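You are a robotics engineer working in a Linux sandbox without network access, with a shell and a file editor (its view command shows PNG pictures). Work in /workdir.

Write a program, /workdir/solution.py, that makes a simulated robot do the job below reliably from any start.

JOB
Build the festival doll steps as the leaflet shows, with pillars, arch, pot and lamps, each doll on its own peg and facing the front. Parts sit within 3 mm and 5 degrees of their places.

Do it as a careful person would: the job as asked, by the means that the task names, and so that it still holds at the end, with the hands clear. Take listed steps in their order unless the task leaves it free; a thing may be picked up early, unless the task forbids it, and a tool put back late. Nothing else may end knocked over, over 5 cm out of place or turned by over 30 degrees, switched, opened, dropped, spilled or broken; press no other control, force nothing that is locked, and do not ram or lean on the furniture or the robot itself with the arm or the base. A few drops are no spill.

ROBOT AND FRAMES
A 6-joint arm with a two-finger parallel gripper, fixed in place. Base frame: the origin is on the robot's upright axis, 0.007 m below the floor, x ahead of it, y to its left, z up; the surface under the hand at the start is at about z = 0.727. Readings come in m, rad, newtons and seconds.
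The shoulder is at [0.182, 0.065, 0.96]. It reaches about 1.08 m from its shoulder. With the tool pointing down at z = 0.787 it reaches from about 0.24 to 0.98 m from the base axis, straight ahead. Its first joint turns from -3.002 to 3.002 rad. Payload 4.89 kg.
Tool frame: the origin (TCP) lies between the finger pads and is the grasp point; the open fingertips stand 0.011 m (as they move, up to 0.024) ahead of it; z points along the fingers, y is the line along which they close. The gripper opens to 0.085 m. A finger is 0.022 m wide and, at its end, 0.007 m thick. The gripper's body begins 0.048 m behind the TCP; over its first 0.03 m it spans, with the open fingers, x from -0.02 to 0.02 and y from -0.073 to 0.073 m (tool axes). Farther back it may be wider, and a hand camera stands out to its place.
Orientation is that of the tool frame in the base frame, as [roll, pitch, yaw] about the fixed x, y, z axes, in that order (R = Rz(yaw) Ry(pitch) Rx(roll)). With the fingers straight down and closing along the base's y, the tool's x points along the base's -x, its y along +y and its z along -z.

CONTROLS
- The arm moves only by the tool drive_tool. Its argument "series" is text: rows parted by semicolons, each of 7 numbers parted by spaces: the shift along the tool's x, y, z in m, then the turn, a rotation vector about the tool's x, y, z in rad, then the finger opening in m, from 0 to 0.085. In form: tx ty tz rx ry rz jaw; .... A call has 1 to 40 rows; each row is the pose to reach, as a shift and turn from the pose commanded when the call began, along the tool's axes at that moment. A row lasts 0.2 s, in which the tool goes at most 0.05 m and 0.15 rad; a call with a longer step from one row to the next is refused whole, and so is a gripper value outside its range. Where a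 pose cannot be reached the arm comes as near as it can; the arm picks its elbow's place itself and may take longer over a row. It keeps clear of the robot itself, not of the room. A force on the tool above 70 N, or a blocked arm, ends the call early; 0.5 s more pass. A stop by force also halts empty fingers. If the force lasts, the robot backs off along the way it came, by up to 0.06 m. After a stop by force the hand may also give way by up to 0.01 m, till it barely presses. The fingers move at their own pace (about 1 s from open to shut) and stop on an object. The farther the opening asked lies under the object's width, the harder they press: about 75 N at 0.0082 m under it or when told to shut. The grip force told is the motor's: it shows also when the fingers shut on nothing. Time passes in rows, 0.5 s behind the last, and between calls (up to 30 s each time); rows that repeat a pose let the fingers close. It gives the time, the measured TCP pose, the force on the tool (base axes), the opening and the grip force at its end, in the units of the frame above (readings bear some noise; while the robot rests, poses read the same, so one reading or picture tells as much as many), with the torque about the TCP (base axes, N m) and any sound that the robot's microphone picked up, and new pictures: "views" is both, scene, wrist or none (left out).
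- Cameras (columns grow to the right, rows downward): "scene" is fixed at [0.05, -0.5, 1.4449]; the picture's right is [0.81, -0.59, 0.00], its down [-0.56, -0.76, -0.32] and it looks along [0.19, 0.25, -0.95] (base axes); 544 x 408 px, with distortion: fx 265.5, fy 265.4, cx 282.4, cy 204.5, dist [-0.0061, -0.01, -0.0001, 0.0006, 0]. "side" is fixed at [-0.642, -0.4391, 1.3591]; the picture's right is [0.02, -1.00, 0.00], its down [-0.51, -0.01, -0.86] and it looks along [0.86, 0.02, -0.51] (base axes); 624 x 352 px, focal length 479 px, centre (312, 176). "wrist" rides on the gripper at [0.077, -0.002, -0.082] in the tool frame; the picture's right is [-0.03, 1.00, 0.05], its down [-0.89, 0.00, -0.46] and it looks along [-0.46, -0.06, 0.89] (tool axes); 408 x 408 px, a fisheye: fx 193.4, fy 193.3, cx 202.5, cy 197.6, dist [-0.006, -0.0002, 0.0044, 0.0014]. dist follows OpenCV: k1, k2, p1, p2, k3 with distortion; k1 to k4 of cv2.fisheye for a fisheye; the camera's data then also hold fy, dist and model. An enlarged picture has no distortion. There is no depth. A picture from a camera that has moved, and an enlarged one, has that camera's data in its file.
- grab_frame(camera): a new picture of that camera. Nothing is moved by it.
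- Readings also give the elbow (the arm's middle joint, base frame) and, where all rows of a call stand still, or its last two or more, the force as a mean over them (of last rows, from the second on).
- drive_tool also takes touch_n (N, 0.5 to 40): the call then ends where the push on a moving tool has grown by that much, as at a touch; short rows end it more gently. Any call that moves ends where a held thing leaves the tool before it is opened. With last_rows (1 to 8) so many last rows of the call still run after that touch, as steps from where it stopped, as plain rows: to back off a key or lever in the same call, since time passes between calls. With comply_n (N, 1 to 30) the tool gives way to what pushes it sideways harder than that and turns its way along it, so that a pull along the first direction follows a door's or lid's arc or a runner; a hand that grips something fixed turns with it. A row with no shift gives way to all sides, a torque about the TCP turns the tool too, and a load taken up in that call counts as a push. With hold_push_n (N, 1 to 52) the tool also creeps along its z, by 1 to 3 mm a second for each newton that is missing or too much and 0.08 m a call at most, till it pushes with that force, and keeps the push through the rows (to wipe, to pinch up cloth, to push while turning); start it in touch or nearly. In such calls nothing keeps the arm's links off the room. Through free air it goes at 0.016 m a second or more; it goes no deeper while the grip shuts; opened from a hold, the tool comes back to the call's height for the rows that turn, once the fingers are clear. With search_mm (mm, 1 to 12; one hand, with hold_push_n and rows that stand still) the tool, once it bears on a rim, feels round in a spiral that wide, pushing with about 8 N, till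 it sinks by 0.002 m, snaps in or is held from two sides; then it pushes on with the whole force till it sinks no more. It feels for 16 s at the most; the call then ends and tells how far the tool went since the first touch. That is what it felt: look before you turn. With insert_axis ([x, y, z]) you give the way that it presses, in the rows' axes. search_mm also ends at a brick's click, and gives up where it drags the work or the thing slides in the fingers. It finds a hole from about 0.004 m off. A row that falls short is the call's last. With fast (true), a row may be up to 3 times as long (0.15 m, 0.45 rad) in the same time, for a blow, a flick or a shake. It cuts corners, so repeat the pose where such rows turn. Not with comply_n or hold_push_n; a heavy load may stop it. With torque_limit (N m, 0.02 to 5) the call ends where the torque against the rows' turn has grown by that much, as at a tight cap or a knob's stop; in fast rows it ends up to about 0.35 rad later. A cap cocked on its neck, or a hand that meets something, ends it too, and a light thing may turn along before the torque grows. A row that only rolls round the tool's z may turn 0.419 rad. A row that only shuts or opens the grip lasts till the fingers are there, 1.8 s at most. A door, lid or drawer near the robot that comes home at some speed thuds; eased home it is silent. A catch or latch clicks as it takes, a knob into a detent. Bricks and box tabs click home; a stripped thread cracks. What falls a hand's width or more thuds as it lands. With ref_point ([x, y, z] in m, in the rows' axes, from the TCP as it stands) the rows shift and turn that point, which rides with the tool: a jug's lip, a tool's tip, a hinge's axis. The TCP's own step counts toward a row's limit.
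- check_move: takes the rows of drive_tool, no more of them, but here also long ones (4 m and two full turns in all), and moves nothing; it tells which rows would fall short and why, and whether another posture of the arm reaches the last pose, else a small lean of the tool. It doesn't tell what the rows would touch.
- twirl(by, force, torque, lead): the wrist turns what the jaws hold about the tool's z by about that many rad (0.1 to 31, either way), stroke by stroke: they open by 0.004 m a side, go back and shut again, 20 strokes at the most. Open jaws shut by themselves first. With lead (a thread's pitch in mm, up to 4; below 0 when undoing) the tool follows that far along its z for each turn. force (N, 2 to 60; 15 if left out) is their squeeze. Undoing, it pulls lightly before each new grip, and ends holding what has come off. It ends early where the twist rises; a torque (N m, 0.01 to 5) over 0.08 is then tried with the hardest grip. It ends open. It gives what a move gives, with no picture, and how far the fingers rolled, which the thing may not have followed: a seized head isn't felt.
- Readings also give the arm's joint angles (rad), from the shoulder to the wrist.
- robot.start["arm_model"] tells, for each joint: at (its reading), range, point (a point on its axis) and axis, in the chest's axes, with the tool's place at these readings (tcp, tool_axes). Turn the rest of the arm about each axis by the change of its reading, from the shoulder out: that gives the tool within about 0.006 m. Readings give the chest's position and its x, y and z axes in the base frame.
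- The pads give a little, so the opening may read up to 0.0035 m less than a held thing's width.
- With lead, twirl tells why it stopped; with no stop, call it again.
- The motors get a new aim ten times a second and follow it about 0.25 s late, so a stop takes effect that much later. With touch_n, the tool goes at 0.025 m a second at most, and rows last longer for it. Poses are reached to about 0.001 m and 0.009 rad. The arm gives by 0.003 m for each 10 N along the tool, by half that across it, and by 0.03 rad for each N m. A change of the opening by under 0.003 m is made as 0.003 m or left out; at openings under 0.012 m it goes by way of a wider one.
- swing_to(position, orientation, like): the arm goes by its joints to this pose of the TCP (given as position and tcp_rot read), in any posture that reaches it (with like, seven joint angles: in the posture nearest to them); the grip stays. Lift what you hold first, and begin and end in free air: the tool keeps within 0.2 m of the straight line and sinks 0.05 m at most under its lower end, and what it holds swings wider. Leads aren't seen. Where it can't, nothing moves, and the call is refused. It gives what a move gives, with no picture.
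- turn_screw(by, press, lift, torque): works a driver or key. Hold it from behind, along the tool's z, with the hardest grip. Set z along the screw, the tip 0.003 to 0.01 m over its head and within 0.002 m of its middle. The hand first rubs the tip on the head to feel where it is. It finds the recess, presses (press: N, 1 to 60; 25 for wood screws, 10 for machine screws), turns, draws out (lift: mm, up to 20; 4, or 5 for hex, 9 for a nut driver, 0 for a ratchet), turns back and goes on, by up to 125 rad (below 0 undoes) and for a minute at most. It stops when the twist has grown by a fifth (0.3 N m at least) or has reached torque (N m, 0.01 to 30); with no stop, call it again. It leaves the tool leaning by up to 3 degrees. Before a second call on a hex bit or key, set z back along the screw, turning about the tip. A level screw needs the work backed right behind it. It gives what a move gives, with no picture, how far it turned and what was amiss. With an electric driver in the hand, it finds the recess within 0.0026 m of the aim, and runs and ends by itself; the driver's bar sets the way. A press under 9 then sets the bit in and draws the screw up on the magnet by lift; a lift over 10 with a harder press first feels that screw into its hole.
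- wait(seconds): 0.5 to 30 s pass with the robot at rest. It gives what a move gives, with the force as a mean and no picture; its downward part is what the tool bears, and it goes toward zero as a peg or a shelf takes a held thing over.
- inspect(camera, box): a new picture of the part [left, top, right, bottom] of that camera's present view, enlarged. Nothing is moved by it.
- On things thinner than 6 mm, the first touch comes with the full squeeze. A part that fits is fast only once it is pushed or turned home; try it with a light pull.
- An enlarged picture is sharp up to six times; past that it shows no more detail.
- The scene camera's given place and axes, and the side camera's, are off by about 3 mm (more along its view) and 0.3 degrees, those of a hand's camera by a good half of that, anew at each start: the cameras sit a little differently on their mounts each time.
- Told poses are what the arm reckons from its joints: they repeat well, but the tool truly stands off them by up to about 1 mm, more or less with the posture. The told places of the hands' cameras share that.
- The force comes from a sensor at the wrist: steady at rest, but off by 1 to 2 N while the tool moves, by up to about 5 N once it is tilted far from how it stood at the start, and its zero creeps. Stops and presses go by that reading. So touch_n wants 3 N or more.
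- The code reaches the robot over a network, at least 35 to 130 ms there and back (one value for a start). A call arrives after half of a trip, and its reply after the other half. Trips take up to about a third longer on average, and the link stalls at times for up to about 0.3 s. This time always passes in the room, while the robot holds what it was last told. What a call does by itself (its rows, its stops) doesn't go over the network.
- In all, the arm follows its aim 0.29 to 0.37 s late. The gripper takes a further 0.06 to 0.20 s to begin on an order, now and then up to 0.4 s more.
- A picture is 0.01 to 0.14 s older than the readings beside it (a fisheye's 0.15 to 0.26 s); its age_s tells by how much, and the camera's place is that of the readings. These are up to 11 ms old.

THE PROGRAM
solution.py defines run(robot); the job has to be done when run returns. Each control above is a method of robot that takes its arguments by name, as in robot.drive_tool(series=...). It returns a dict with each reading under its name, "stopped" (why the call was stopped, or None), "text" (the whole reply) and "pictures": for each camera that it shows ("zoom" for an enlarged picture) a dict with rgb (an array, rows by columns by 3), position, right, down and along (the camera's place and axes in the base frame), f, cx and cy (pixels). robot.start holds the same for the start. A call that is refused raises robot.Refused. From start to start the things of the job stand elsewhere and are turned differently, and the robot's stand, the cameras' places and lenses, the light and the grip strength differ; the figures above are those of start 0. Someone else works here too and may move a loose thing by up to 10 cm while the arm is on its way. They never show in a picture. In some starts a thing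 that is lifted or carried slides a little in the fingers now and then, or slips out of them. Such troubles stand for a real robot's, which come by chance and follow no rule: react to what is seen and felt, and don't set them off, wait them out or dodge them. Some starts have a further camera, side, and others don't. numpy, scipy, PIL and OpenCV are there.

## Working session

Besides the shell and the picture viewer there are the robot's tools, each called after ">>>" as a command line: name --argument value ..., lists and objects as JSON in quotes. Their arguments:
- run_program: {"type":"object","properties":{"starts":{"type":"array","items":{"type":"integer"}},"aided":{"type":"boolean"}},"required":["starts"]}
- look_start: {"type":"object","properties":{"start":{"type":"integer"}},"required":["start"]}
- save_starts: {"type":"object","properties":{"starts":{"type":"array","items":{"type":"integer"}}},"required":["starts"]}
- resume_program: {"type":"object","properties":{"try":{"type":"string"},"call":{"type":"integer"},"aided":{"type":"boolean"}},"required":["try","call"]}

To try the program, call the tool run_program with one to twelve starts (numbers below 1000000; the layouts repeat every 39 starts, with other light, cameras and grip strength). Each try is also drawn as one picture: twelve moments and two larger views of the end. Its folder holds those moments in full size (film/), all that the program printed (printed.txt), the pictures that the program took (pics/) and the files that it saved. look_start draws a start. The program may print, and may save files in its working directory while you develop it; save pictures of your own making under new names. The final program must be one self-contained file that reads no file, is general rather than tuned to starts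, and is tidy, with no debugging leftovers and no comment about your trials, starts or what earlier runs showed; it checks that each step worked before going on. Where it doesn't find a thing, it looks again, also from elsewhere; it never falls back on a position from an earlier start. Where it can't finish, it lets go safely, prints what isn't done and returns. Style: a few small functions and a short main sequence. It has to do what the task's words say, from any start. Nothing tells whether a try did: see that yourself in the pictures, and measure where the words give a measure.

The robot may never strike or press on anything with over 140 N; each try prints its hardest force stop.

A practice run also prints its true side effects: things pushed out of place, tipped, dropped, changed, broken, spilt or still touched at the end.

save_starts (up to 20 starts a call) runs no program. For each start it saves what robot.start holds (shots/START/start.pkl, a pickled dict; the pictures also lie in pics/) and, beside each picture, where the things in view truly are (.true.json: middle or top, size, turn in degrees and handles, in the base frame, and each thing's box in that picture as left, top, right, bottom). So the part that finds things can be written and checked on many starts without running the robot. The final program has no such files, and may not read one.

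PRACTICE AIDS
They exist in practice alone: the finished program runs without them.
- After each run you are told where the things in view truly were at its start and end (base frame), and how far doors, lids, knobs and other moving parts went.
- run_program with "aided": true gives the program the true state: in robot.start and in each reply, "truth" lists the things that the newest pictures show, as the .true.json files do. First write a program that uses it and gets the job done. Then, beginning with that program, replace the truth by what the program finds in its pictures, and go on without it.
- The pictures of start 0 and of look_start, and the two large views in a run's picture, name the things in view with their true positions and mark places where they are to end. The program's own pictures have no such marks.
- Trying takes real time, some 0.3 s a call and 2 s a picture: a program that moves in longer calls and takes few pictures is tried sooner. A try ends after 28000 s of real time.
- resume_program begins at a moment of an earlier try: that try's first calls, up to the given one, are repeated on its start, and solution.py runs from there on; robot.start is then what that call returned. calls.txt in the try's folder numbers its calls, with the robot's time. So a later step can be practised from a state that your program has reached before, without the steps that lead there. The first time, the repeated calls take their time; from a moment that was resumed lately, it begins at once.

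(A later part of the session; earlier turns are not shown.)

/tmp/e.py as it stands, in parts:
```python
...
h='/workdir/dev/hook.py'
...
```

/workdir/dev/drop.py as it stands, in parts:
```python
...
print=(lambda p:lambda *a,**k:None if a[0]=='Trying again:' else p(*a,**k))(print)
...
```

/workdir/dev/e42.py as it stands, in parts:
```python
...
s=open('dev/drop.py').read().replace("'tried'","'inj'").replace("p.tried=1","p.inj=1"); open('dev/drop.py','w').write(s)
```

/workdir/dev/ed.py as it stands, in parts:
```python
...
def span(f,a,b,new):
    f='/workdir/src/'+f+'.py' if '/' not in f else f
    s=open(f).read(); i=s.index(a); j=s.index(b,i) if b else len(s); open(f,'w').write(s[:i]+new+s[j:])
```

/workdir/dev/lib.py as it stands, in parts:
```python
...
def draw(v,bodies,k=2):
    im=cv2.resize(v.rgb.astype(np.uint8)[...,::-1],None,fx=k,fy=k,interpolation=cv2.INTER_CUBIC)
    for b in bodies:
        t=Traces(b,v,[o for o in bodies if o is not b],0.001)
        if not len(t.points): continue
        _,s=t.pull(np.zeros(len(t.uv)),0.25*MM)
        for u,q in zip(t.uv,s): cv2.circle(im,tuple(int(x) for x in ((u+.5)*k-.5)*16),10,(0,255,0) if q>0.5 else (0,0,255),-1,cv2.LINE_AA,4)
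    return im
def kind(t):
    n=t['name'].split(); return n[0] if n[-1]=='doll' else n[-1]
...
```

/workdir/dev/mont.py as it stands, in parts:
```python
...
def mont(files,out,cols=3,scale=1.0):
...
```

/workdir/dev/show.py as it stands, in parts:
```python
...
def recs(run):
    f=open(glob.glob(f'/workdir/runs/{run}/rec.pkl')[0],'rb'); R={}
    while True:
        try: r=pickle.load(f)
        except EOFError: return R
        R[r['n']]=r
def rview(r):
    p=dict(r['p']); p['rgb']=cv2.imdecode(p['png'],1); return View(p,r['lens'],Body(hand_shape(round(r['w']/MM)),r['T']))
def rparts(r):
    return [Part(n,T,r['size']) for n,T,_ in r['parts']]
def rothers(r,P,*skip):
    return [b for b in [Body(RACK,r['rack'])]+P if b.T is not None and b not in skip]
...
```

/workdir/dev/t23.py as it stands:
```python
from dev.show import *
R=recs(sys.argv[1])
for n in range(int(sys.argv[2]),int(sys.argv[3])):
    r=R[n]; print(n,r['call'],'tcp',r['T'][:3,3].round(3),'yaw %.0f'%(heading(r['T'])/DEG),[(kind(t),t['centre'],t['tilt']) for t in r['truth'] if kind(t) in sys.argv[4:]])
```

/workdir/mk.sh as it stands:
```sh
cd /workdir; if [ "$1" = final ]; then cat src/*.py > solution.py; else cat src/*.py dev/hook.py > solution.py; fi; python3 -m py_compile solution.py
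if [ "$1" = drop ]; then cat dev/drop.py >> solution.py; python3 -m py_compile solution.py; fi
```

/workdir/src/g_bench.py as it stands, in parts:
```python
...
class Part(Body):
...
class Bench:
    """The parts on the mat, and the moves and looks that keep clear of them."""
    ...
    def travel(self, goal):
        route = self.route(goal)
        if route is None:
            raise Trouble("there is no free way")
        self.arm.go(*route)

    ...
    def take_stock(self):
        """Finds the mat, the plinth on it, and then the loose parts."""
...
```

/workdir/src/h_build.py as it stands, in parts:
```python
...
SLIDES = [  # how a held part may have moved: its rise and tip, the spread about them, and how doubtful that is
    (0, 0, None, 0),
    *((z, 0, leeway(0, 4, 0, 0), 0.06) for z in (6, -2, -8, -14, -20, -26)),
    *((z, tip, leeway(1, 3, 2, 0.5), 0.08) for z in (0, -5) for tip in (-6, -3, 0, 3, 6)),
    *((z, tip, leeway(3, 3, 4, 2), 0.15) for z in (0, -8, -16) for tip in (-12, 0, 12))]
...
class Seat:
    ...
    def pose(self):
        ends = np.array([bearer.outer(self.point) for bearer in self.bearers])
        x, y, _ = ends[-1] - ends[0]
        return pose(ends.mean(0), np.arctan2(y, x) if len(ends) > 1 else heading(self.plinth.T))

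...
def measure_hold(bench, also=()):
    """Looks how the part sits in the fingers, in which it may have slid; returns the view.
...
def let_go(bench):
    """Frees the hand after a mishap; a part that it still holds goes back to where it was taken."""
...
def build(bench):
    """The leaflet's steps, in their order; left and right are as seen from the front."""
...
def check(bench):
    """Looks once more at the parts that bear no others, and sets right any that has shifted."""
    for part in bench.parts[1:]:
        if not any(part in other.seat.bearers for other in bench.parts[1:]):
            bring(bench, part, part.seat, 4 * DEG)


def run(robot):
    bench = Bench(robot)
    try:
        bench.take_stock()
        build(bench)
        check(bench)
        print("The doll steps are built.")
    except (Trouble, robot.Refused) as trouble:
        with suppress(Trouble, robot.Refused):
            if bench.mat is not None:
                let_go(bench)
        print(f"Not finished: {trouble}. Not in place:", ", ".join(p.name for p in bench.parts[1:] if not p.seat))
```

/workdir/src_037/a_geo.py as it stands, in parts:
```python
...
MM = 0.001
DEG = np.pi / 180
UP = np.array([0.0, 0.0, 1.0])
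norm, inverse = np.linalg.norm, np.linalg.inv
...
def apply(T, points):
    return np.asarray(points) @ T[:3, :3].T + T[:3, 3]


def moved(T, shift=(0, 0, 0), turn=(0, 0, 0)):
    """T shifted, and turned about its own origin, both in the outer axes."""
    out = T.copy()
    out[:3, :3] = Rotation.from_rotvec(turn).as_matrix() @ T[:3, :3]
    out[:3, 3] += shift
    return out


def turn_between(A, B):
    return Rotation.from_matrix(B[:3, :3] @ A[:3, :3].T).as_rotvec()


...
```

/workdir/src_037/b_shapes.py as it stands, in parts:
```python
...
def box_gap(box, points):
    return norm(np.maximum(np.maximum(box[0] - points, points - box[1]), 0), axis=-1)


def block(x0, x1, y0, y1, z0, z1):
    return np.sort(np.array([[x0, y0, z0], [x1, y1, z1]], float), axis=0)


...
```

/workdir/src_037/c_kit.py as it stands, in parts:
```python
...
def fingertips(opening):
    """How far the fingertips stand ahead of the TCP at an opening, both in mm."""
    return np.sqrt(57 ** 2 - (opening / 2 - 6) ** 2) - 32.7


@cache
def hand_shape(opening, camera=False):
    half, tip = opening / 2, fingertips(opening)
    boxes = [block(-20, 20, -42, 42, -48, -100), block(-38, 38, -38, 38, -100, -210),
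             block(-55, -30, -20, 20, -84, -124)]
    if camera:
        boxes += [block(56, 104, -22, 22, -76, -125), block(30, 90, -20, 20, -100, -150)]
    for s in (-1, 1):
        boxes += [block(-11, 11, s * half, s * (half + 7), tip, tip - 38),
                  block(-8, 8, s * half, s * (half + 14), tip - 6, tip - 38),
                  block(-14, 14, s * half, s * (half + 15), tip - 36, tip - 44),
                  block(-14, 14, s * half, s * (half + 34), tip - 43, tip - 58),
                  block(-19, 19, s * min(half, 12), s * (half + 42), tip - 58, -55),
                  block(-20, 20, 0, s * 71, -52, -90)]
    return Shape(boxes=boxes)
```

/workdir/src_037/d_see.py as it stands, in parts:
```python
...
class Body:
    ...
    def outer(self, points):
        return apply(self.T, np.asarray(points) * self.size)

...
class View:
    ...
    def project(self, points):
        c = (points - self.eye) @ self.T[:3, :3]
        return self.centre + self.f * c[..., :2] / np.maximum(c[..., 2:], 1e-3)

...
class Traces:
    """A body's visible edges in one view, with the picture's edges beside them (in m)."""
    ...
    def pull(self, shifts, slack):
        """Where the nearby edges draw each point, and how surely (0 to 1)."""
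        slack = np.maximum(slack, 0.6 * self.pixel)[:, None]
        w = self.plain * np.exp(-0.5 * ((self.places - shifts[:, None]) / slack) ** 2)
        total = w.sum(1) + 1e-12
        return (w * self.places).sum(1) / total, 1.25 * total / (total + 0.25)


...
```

View /workdir/runs/038_start200/film.png

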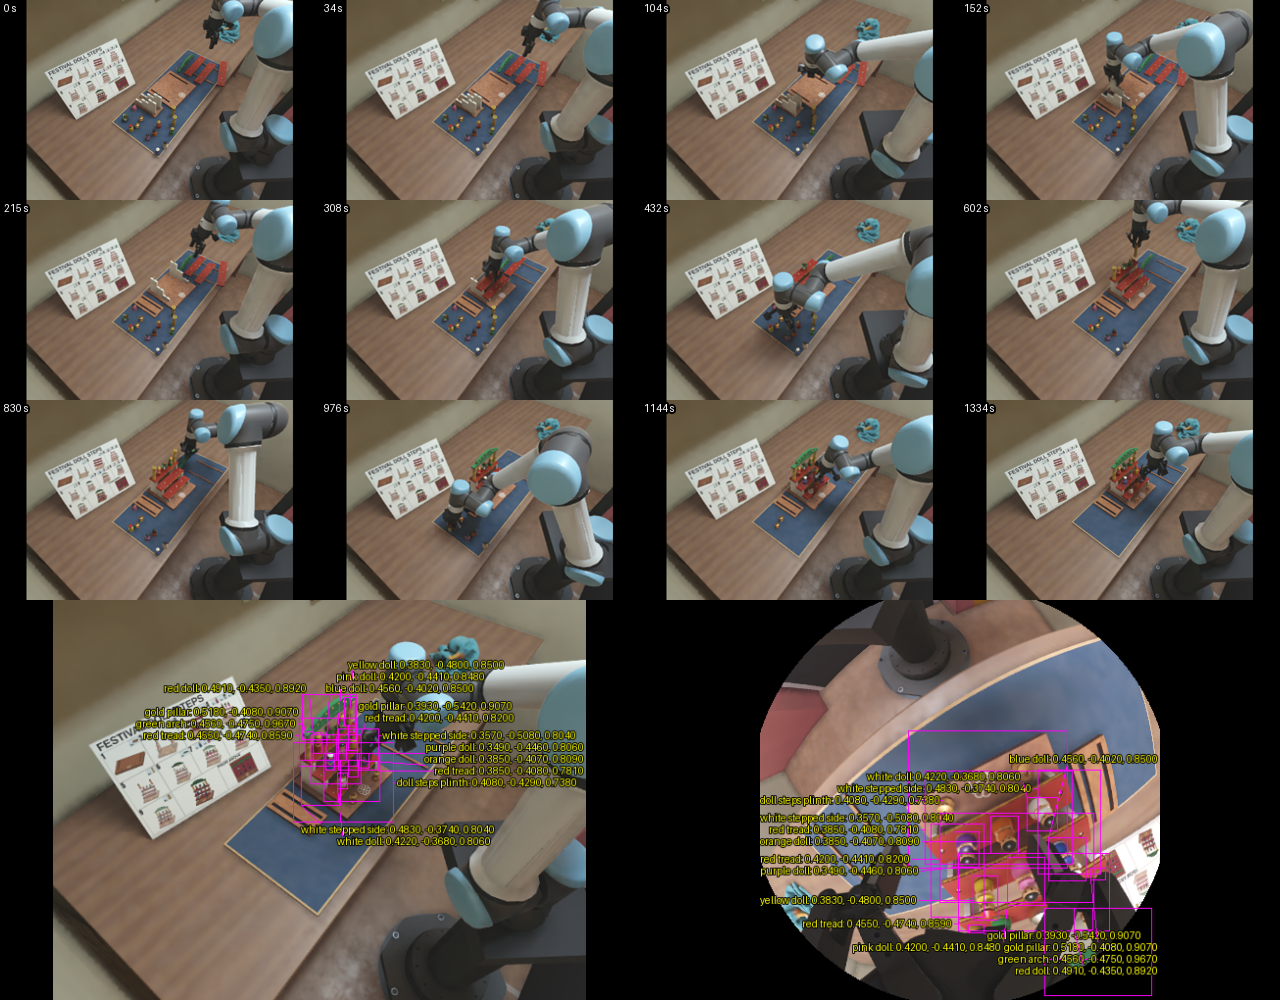

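```bash
cd /workdir; grep -A32 "^379/.*PICK arch" runs/038_start200/log.txt | grep -v "fit insert" | cut -c1-170; ./py dev/t23.py 038_start200 89 101 arch; echo; grep -A16 "^386/.*PICK arch" runs/038_start207/log.txt | grep -v "fit insert"| cut -c1-170; echo; grep -B4 -A12 "^613/.*PICK lamp" runs/038_start206/log.txt | grep -v SEATED | cut -c1-170
```

```text
379/633 PICK arch bring yaw -180 lean -0 [0 -0 40] room 15.4
382/637   fit pick arch [93] q0.75 [0.2 0.4 0.0][0.0 -0.0 -0.0]
386/648   width 12.0
389/653   hold arch [94] q0 0.76 qz 0.76 qf 0.79 final q0.79 [-0.5 0.8 -4.4] [0.4 -2.8 -0.6]
390/657   feel insert -30.6 went [-2.5 0.6 -27.4] F [0.1 1.1 2.1]
392/659   hold arch [95] q0 0.77 qz 0.77 qf 0.77 final q0.77 [-0.2 0.1 -0.0] [-0.2 -0.2 -0.0]
393/662   feel insert -25.7 went [-0.3 0.3 -21.6] F [0.3 0.6 1.3]
395/664   hold arch [96] q0 0.79 qz 0.79 qf 0.79 final q0.79 [-0.2 -0.1 -0.0] [-0.1 -0.1 -0.0]
396/667   feel insert -25.7 went [0.9 1.1 -22.5] F [-1.1 -0.6 3.5]
398/669   hold arch [97] q0 0.78 qz 0.79 qf 0.80 final q0.78 [0.1 -0.1 0.0] [-0.0 -0.1 0.0]
399/672   feel insert -25.7 went [-2.0 -0.4 -21.1] F [0.8 0.2 1.9]
401/674   hold arch [98] q0 0.78 qz 0.77 qf 0.78 final q0.78 [0.0 0.3 0.0] [0.0 -0.1 0.0]
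402/678   feel insert -25.5 went [-0.8 -2.1 -20.7] F [0.1 0.7 0.6]
404/680   hold arch [99] q0 0.77 qz 0.78 qf 0.78 final q0.77 [0.1 -0.1 0.0] [0.0 -0.1 -0.0]
408/692   insert from [-0.0 1.7 12.0][-0.1 0.1 -0.2] first 8.9 to [0.5 1.9 8.5] F [0.7 -0.2 3.7]
409/692   hold arch [100] q0 0.77 qz 0.77 qf 0.77 final q0.77 [0.1 0.4 0.0] [-0.1 -0.1 -0.0]
410/695 TROUBLE the arch does not go home insert<bring<put<build<run
414/701   hold arch [101] q0 0.76 qz 0.76 qf 0.77 final q0.76 [-0.6 -0.1 -0.0] [-0.1 -0.2 0.0]
416/706   feel set_down -22.0 went [-0.2 -0.1 -1.7] F [0.1 -1.1 2.2]
430/726   fit follow_plinth plinth [102, 103, 104] q0.81 [0.3 -0.1 0.0][0.0 0.0 0.0]
430/726 SEATED side [0.2 0.1 -0.5] tilt 0.2 turn 0.0

386/660 PICK arch bring yaw -180 lean -0 [0 -0 40] room 15.6
389/665   fit pick arch [94] q0.79 [0.4 -0.1 0.0][0.0 0.0 0.1]
393/677   width 12.1
396/681   hold arch [95] q0 0.79 qz 0.80 qf 0.82 final q0.82 [0.3 0.2 -3.0] [0.4 -1.1 -0.2]
402/697   insert from [0.5 0.1 12.5][0.2 -0.3 0.1] first 6.9 to [0.2 0.2 6.6] F [-0.2 0.4 -0.2]
403/697   hold arch [96] q0 0.73 qz 0.75 qf 0.79 final q0.79 [-1.2 0.1 0.9] [-0.8 -2.6 -0.1]
405/700   hold arch [97] q0 0.83 qz 0.83 qf 0.83 final q0.83 [-0.0 -0.2 -0.0] [0.0 -0.1 0.0]
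410/712   insert from [0.3 0.3 12.1][0.1 0.1 0.1] first 1.1 to [0.2 0.6 0.9] F [-0.1 -0.3 3.2]
411/712   hold arch [98] q0 0.77 qz 0.77 qf 0.79 final q0.77 [-0.2 0.7 -0.0] [0.1 0.0 -0.3]
416/720   fit examine arch [99] q0.84 [0.2 -0.8 -1.4][-0.1 0.5 -0.2]
419/723   fit examine arch [99, 100] q0.87 [-0.1 0.0 -0.0][0.1 -0.2 -0.0]
419/723 SEATED arch [0.4 0.6 -0.5] tilt 0.3 turn 0.1
422/728   fit examine pink [101] q0.87 [0.4 0.6 0.9][-0.4 0.1 0.0]

605/1036   facing orange q0.82 d-0.2 yaw -139.1
608/1041   fit examine lamp [143] q0.92 [-0.2 -0.1 -0.1][0.0 -0.1 -0.0]
611/1044   fit examine lamp [143, 144] q0.91 [-0.2 -0.1 -0.3][0.0 0.0 -0.0]
613/1044 PICK lamp bring yaw 0 lean -0 [0 0 40] room 15.9
616/1049   fit pick lamp [145] q0.78 [-0.2 -0.4 0.0][-0.0 -0.0 0.0]
620/1059 TROUBLE the lamp is not in the fingers pick<pick<bring<put<build
633/1080   fit follow_plinth plinth [146, 147, 148] q0.88 [-0.1 -0.1 0.0][0.0 0.0 0.1]Traceback (most recent call last):
  File "/workdir/dev/t23.py", line 4, in <module>
    r=R[n]; print(n,r['call'],'tcp',r['T'][:3,3].round(3),'yaw %.0f'%(heading(r['T'])/DEG),[(kind(t),t['centre'],t['tilt']) for t in r['truth'] if kind(t) in sys.argv[4:]])
                                                                                                                                     ~^^^^^^^^^
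TypeError: 'NoneType' object is not iterable
```

```bash
cd /workdir && cat > dev/t73.py <<'EOF'
from dev.show import *
R=recs('038_start206'); print([(n,T[:3,3].round(3)) for n,T,s in R[145]['parts'] if n=='lamp'])
ims=[]
for run,n in (('038_start200',94),('038_start207',95),('038_start207',97)):
    R=recs(run); r=R[n]; v=rview(r)
    for H in (r['hold'],R[n+1]['hold']):
        p=Part('arch',r['T']@H,r['size']); ims.append(draw(v,[p],1))
mont(ims[:4],'/workdir/v/a.png',2)
print(ims[0].shape)
EOF
./py dev/t73.py
```

```text
[('lamp', array([ 0.678, -0.116,  0.721])), ('lamp', array([0.607, 0.   , 0.722]))]
(408, 408, 3)
```

View /workdir/v/a.png

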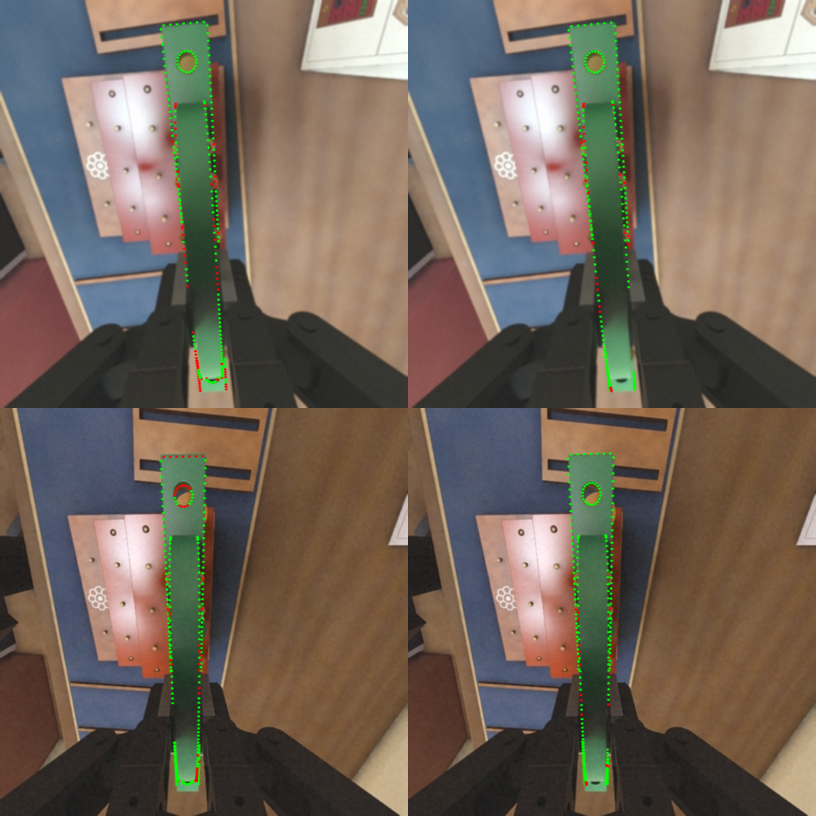

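```bash
cd /workdir && cat > dev/t73.py <<'EOF'
from dev.show import *
ims=[]
for run,n in (('038_start200',94),('038_start207',95),('038_start207',97)):
    R=recs(run); r=R[n]; v=rview(r)
    for H in (None,r['hold'],R[n+1]['hold']):
        P=[] if H is None else [Part('arch',r['T']@H,r['size'])]
        im=draw(v,P,5)
        for p in P:
            for u in v.project(p.outer([(s*108,y,12) for s in(-1,1) for y in (-9,0,9)])): cv2.drawMarker(im,tuple(int(x) for x in (u+.5)*5),(255,0,255),0,7)
        x=210 if n==94 else 186
        ims.append(im[348*5:408*5,(x-30)*5:(x+30)*5].copy())
mont(ims,'/workdir/v/a.png',3)
EOF
./py dev/t73.py
```

```text
(no output)
```

View /workdir/v/a.png

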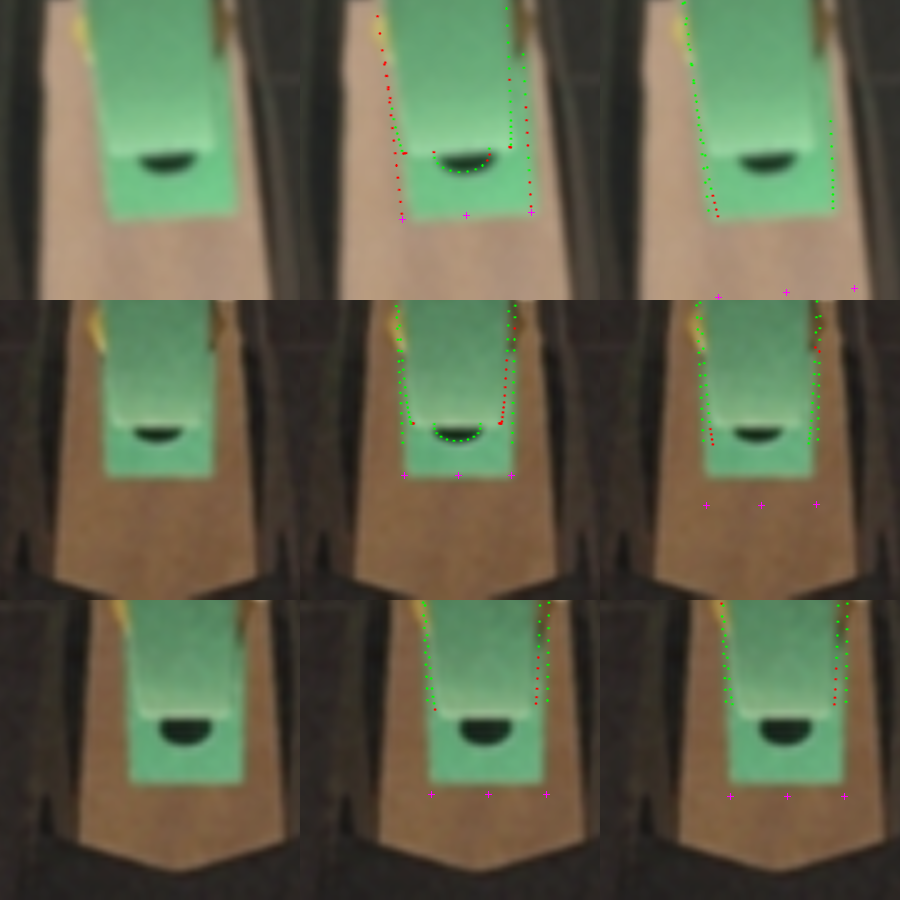

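```bash
cd /workdir && cat > dev/e73.py <<'EOF'
from dev.ed import *
span('c_kit','@cache\ndef hand_shape','    for s in (-1, 1):','''@cache
def hand_shape(opening, whole=False):
    """The hand as its camera sees it, or the whole room that it takes up."""
    half, tip = opening / 2, fingertips(opening)
    boxes = [block(-20, 20, -42, 42, -48, -100), block(-38, 38, -38, 38, -100, -210),
             block(-55, -30, -20, 20, -84, -124), block(56, 104, -22, 22, -76, -125),
             block(30, 90, -20, 20, -100, -150)] if whole else []
''')
EOF
python3 -m dev.e73; cat > dev/t74.py <<'EOF'
from dev.show import *
import os
C='/workdir/dev/archholds.pkl'
if not os.path.exists(C):
    H=[]
    for f in sorted(glob.glob('/workdir/runs/02[5-9]_*/rec.pkl')+glob.glob('/workdir/runs/03*/rec.pkl')):
        run=f.split('/')[-2]; R=recs(run)
        for n,r in R.items():
            if r['by'].startswith('measure_hold') and r['parts'][r['held']][0]=='arch' and n+1 in R:
                H.append((run,n,r,R[n+1]['hold'],R[n-1]['by']))
    pickle.dump(H,open(C,'wb'))
H=pickle.load(open(C,'rb'))
class B: pass
def meas(r,hold=None):
    b=B(); P=rparts(r); b.held=P[r['held']]; b.hold=r['hold'] if hold is None else hold; b.arm=B(); b.arm.T=r['T']; v=rview(r); b.arm.look=lambda p:v
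    b.held.T=r['T']@b.hold; b.others=lambda *s: rothers(r,P,*s)
    try: measure_hold(b)
    except Trouble: return None
    return b.hold
def d(A,Bq): return 'none' if Bq is None else 'x%.1f z%.1f t%.1f'%(*((Bq-A)[[0,2],3]/MM),turn_between(A,Bq)[1]/DEG)
def big(A,Bq): return Bq is None or abs((Bq-A)[2,3])>1.2*MM or abs(turn_between(A,Bq)[1])>0.7*DEG
if __name__=='__main__':
    print(len(H))
    for run,n,r,old,prev in H:
        new=meas(r)
        if big(r['hold'],old) or big(r['hold'],new):
            t=[t for t in r['truth'] or [] if kind(t)=='arch']
            tz='true dz %.1f tilt %s'%((Part('arch',r['T']@r['hold'],r['size']).outer((0,0,23))[2]-t[0]['centre'][2])/MM,t[0]['tilt']) if t else ''
            print(run[:3],run[9:],n,prev[:4],'| old',d(r['hold'],old),'| new',d(r['hold'],new),'|',tz)
EOF
time ./py dev/t74.py
```

```text
119
028 48 94 pick | old x-0.0 z3.2 t-0.0 | new x-0.0 z3.3 t-0.0 | true dz 3.7 tilt 1
029 151 122 meas | old x0.2 z0.0 t-0.0 | new x0.8 z4.0 t1.7 | true dz 0.0 tilt 0
032 162 106 meas | old x-0.2 z0.0 t-0.4 | new x0.3 z3.7 t2.4 | true dz 4.2 tilt 3
032 162 107 meas | old x0.4 z0.0 t-0.1 | new x0.9 z4.1 t2.6 | true dz 4.8 tilt 2
032 162 108 meas | old x-1.9 z4.6 t-2.8 | new x-1.9 z4.6 t-2.9 | true dz 4.1 tilt 3
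032 162 110 meas | old x1.2 z0.1 t1.3 | new x0.8 z0.1 t2.1 | true dz -1.1 tilt 3
032 162 111 meas | old x0.2 z0.0 t0.8 | new x0.2 z0.0 t0.8 | true dz -0.8 tilt 2
032 162 112 meas | old x0.7 z0.0 t1.3 | new x0.1 z-1.3 t2.5 | true dz -1.5 tilt 3
033 162 150 pick | old x0.1 z-1.3 t0.0 | new x0.2 z-1.2 t0.0 | true dz -0.6 tilt 0
034 170 94 pick | old x-0.7 z-3.1 t-1.9 | new x-0.4 z-0.0 t0.1 | true dz 0.1 tilt 0
034 170 95 meas | old x-0.0 z0.0 t0.1 | new x0.3 z3.0 t2.0 | true dz 2.7 tilt 3
034 170 96 meas | old x-0.2 z-0.0 t-0.1 | new x-0.2 z-1.7 t-1.8 | true dz 3.4 tilt 2
034 170 97 meas | old x0.1 z0.0 t-0.1 | new x0.2 z-2.0 t-2.0 | true dz 3.1 tilt 0
034 170 98 meas | old x0.2 z0.0 t-0.1 | new x0.5 z3.3 t1.9 | true dz 2.9 tilt 2
034 170 99 meas | old x-0.2 z-0.0 t-0.1 | new x-0.1 z2.8 t1.9 | true dz 2.5 tilt 3
034 170 100 meas | old x0.0 z0.0 t-0.1 | new x0.1 z-1.3 t-1.8 | true dz 3.0 tilt 2
034 170 101 meas | old x0.0 z-0.0 t0.1 | new x0.1 z-1.7 t-1.8 | true dz 3.1 tilt 0
034 170 102 meas | old x-0.3 z-0.0 t-0.0 | new x-0.0 z3.0 t1.9 | true dz 2.8 tilt 2
034 170 103 meas | old x0.2 z0.0 t0.2 | new x0.3 z2.3 t2.3 | true dz 2.7 tilt 3
034 170 104 meas | old x0.1 z0.0 t-0.2 | new x0.5 z3.2 t1.5 | true dz 3.1 tilt 2
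034 170 105 meas | old x-0.1 z0.0 t-0.1 | new x0.1 z2.7 t1.9 | true dz 2.5 tilt 3
034 170 106 meas | old x-0.3 z-0.0 t-0.1 | new x-0.1 z3.0 t1.7 | true dz 3.1 tilt 2
034 170 107 meas | old x0.2 z0.0 t-0.1 | new x0.3 z2.7 t2.1 | true dz 3.4 tilt 0
034 170 108 meas | old x0.2 z0.0 t-0.1 | new x0.3 z-2.0 t-2.1 | true dz 3.4 tilt 2
034 170 109 meas | old x-0.1 z-0.0 t-0.1 | new x0.1 z-1.9 t-2.4 | true dz 3.4 tilt 3
034 170 110 meas | old x-0.2 z-0.0 t-0.1 | new x-0.0 z-1.4 t-2.1 | true dz 3.1 tilt 2
034 170 111 meas | old x0.0 z-0.0 t-0.0 | new x0.2 z-1.9 t-2.0 | true dz 2.7 tilt 3
034 170 112 meas | old x0.0 z0.0 t-0.0 | new x0.1 z-1.7 t-2.0 | true dz 3.1 tilt 2
034 170 113 meas | old x0.2 z0.0 t-0.0 | new x0.1 z-2.3 t-1.4 | true dz 3.1 tilt 3
034 170 114 meas | old x-0.4 z-0.0 t-0.2 | new x-0.2 z-1.9 t-2.2 | true dz 3.8 tilt 2
038 200 94 pick | old x-0.5 z-4.4 t-2.8 | new x-0.2 z-0.0 t-0.1 | 
038 200 95 meas | old x-0.2 z-0.0 t-0.2 | new x0.3 z5.4 t2.1 | 
038 200 96 meas | old x-0.2 z-0.0 t-0.1 | new x0.2 z4.9 t2.4 | 
038 200 97 meas | old x0.1 z0.0 t-0.1 | new x0.2 z4.2 t3.2 | 
038 200 98 meas | old x0.0 z0.0 t-0.1 | new x0.4 z5.1 t2.7 | 
038 200 99 meas | old x0.1 z0.0 t-0.1 | new x0.4 z5.0 t2.8 | 
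038 200 100 meas | old x0.1 z0.0 t-0.1 | new x0.4 z5.0 t3.0 | 
038 200 101 meas | old x-0.6 z-0.0 t-0.2 | new x-0.4 z5.0 t3.2 | 
038 201 95 meas | old x0.1 z-1.6 t0.8 | new x0.1 z-1.6 t0.8 | 
038 206 96 pick | old x0.2 z19.4 t-0.1 | new x0.2 z19.4 t-0.1 | 
038 207 95 pick | old x0.3 z-3.0 t-1.1 | new x0.4 z-1.2 t0.4 | 
038 207 96 meas | old x-1.2 z0.9 t-2.6 | new x-1.0 z2.2 t-2.5 | 
038 207 97 meas | old x-0.0 z-0.0 t-0.1 | new x0.2 z1.4 t-0.0 | 
038 207 98 meas | old x-0.2 z-0.0 t0.0 | new x0.1 z1.5 t0.2 | 
real	1m39.210s
user	1m37.694s
sys	0m1.586s
```

```bash
cd /workdir; grep -l "agreement\|SLIDES" dev/*.py; cat > dev/t75.py <<'EOF'
from dev.t74 import *
import dev.lib as Lb
S=[h for h in H if h[4].startswith('pick') and (h[0][9:],h[1]) not in (('48',94),('206',96))][-24:]
rng=np.random.default_rng(0); log=[]
def ag(body,view,others):
    t=Traces(body,view,others,MM)
    if len(t.points)<25: log.append((0,1,body.T)); return 0.
    w=(1+((t.normal@t.normal.T)**8).sum(1))**-0.5; s=t.pull(np.zeros(len(w)),0.25*MM)[1]
    w2=w**2
    log.append(((w*s).sum(),w.sum(),body.T,(w2*s).sum(),w2.sum())); return np.average(s,weights=w)
Lb.agreement=ag
out=[]
for run,n,r,old,prev in S:
    for z,tip in ((0,0),(-rng.uniform(3,20),0),(-rng.uniform(0,8),rng.uniform(1.5,4)),(-rng.uniform(0,8),-rng.uniform(1.5,4))):
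        H0=pose(-z*-MM*UP,pitch=tip*DEG)@r['hold']; log.clear(); new=meas(r,H0)
        out.append((run,z,tip,r['T']@r['hold'],r['T']@new,list(log)))
pickle.dump(out,open('/workdir/dev/archeval.pkl','wb'))
EOF
time ./py dev/t75.py; cat > dev/t76.py <<'EOF'
from dev.lib import *
out=pickle.load(open('/workdir/dev/archeval.pkl','rb'))
E=np.array([[-.095,0,0],[.095,0,0]]); err=lambda A,B: norm(apply(A,E)-apply(B,E),axis=1).max()/MM
doubt=np.array([s[3] for s in SLIDES])
print('now',[sum(err(o[3],o[4])<2.5 for o in out[k::4]) for k in range(4)],'best',[sum(min(err(o[3],l[2]) for l in o[5])<2.5 for o in out[k::4]) for k in range(4)])
for name,f in dict(share=lambda a,b,c,d:a/b,summ=lambda a,b,c,d:a/b.max(),ll=lambda a,b,c,d:(a-.4*b)/b.max(),w2=lambda a,b,c,d:c/d,w2s=lambda a,b,c,d:c/d.max()).items():
  for k in (.5,1):
    res=[]
    for o in out:
        a,b,c,d=np.array([(l[0],l[1],*l[3:]) for l in o[5]]).T; res.append(err(o[3],o[5][np.argmax(f(a,b,c,d)-k*doubt)][2]))
    print(name,k,(np.reshape(res,(-1,4))<2.5).sum(0),len(res)//4)
EOF
./py dev/t76.py
```

```text
dev/e41.py
now [np.int64(24), np.int64(22), np.int64(23), np.int64(23)] best [np.int64(24), np.int64(24), np.int64(24), np.int64(24)]
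share 0.5 [24 22 23 22] 24
share 1 [24 23 19 20] 24
summ 0.5 [24 24 24 24] 24
summ 1 [24 24 23 22] 24
ll 0.5 [24 24 24 23] 24
ll 1 [24 24 21 22] 24
w2 0.5 [24 23 20 22] 24
w2 1 [24 23 19 21] 24
w2s 0.5 [24 22 23 22] 24
w2s 1 [24 23 20 21] 24
real	1m15.042s
user	1m14.941s
sys	0m0.191s
```

```bash
cd /workdir && cat > dev/t77.py <<'EOF'
from dev.t74 import *
tot=0
for s in range(200,210):
    R=recs(f'038_start{s}'); r=R[max(R)]; P=rparts(r); cloud=np.vstack([p.outer(p.shape.cloud) for p in P]); h=hand_shape(85,True)
    g=lambda T:min(box_gap(b,apply(inverse(T),cloud)/MM).min() for b in h.boxes)
    print(s,'end gap %.0f, lifted %.0f'%(g(r['T']),g(moved(r['T'],.2*UP))),'z %.3f'%r['T'][2,3])
    if s in(203,204,206):
      for n,r in R.items():
        if r['by'].startswith('measure_hold') and n+1 in R:
            new=meas(r); old=R[n+1]['hold']; tot+=1
            if big(old,new): print('  ',n,r['parts'][r['held']][0],d(r['hold'],old),'|',d(r['hold'],new))
print(tot)
EOF
./py dev/t77.py
```

```text
200 end gap 72, lifted 169 z 0.907
201 end gap 86, lifted 175 z 0.908
202 end gap 98, lifted 189 z 0.911
203 end gap 93, lifted 180 z 0.904
204 end gap 74, lifted 171 z 0.897
205 end gap 94, lifted 187 z 0.913
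206 end gap 93, lifted 180 z 0.901
207 end gap 74, lifted 165 z 0.921
208 end gap 66, lifted 157 z 0.915
209 end gap 60, lifted 151 z 0.915
115
```

```bash
cd /workdir && cat > dev/e74.py <<'EOF'
from dev.ed import *
span('h_build','def run(robot):',None,'''def stand_clear(bench):
    with suppress(Trouble, bench.arm.robot.Refused):
        if bench.mat is not None:
            let_go(bench)
            bench.travel(moved(bench.arm.T, 0.15 * UP))


def run(robot):
    bench = Bench(robot)
    try:
        bench.take_stock()
        build(bench)
        check(bench)
        print("The doll steps are built.")
    except (Trouble, robot.Refused) as trouble:
        print(f"Not finished: {trouble}. Not in place:", ", ".join(p.name for p in bench.parts[1:] if not p.seat))
    finally:
        stand_clear(bench)
''')
EOF
python3 -m dev.e74; sh mk.sh
```

```text
(no output)
```

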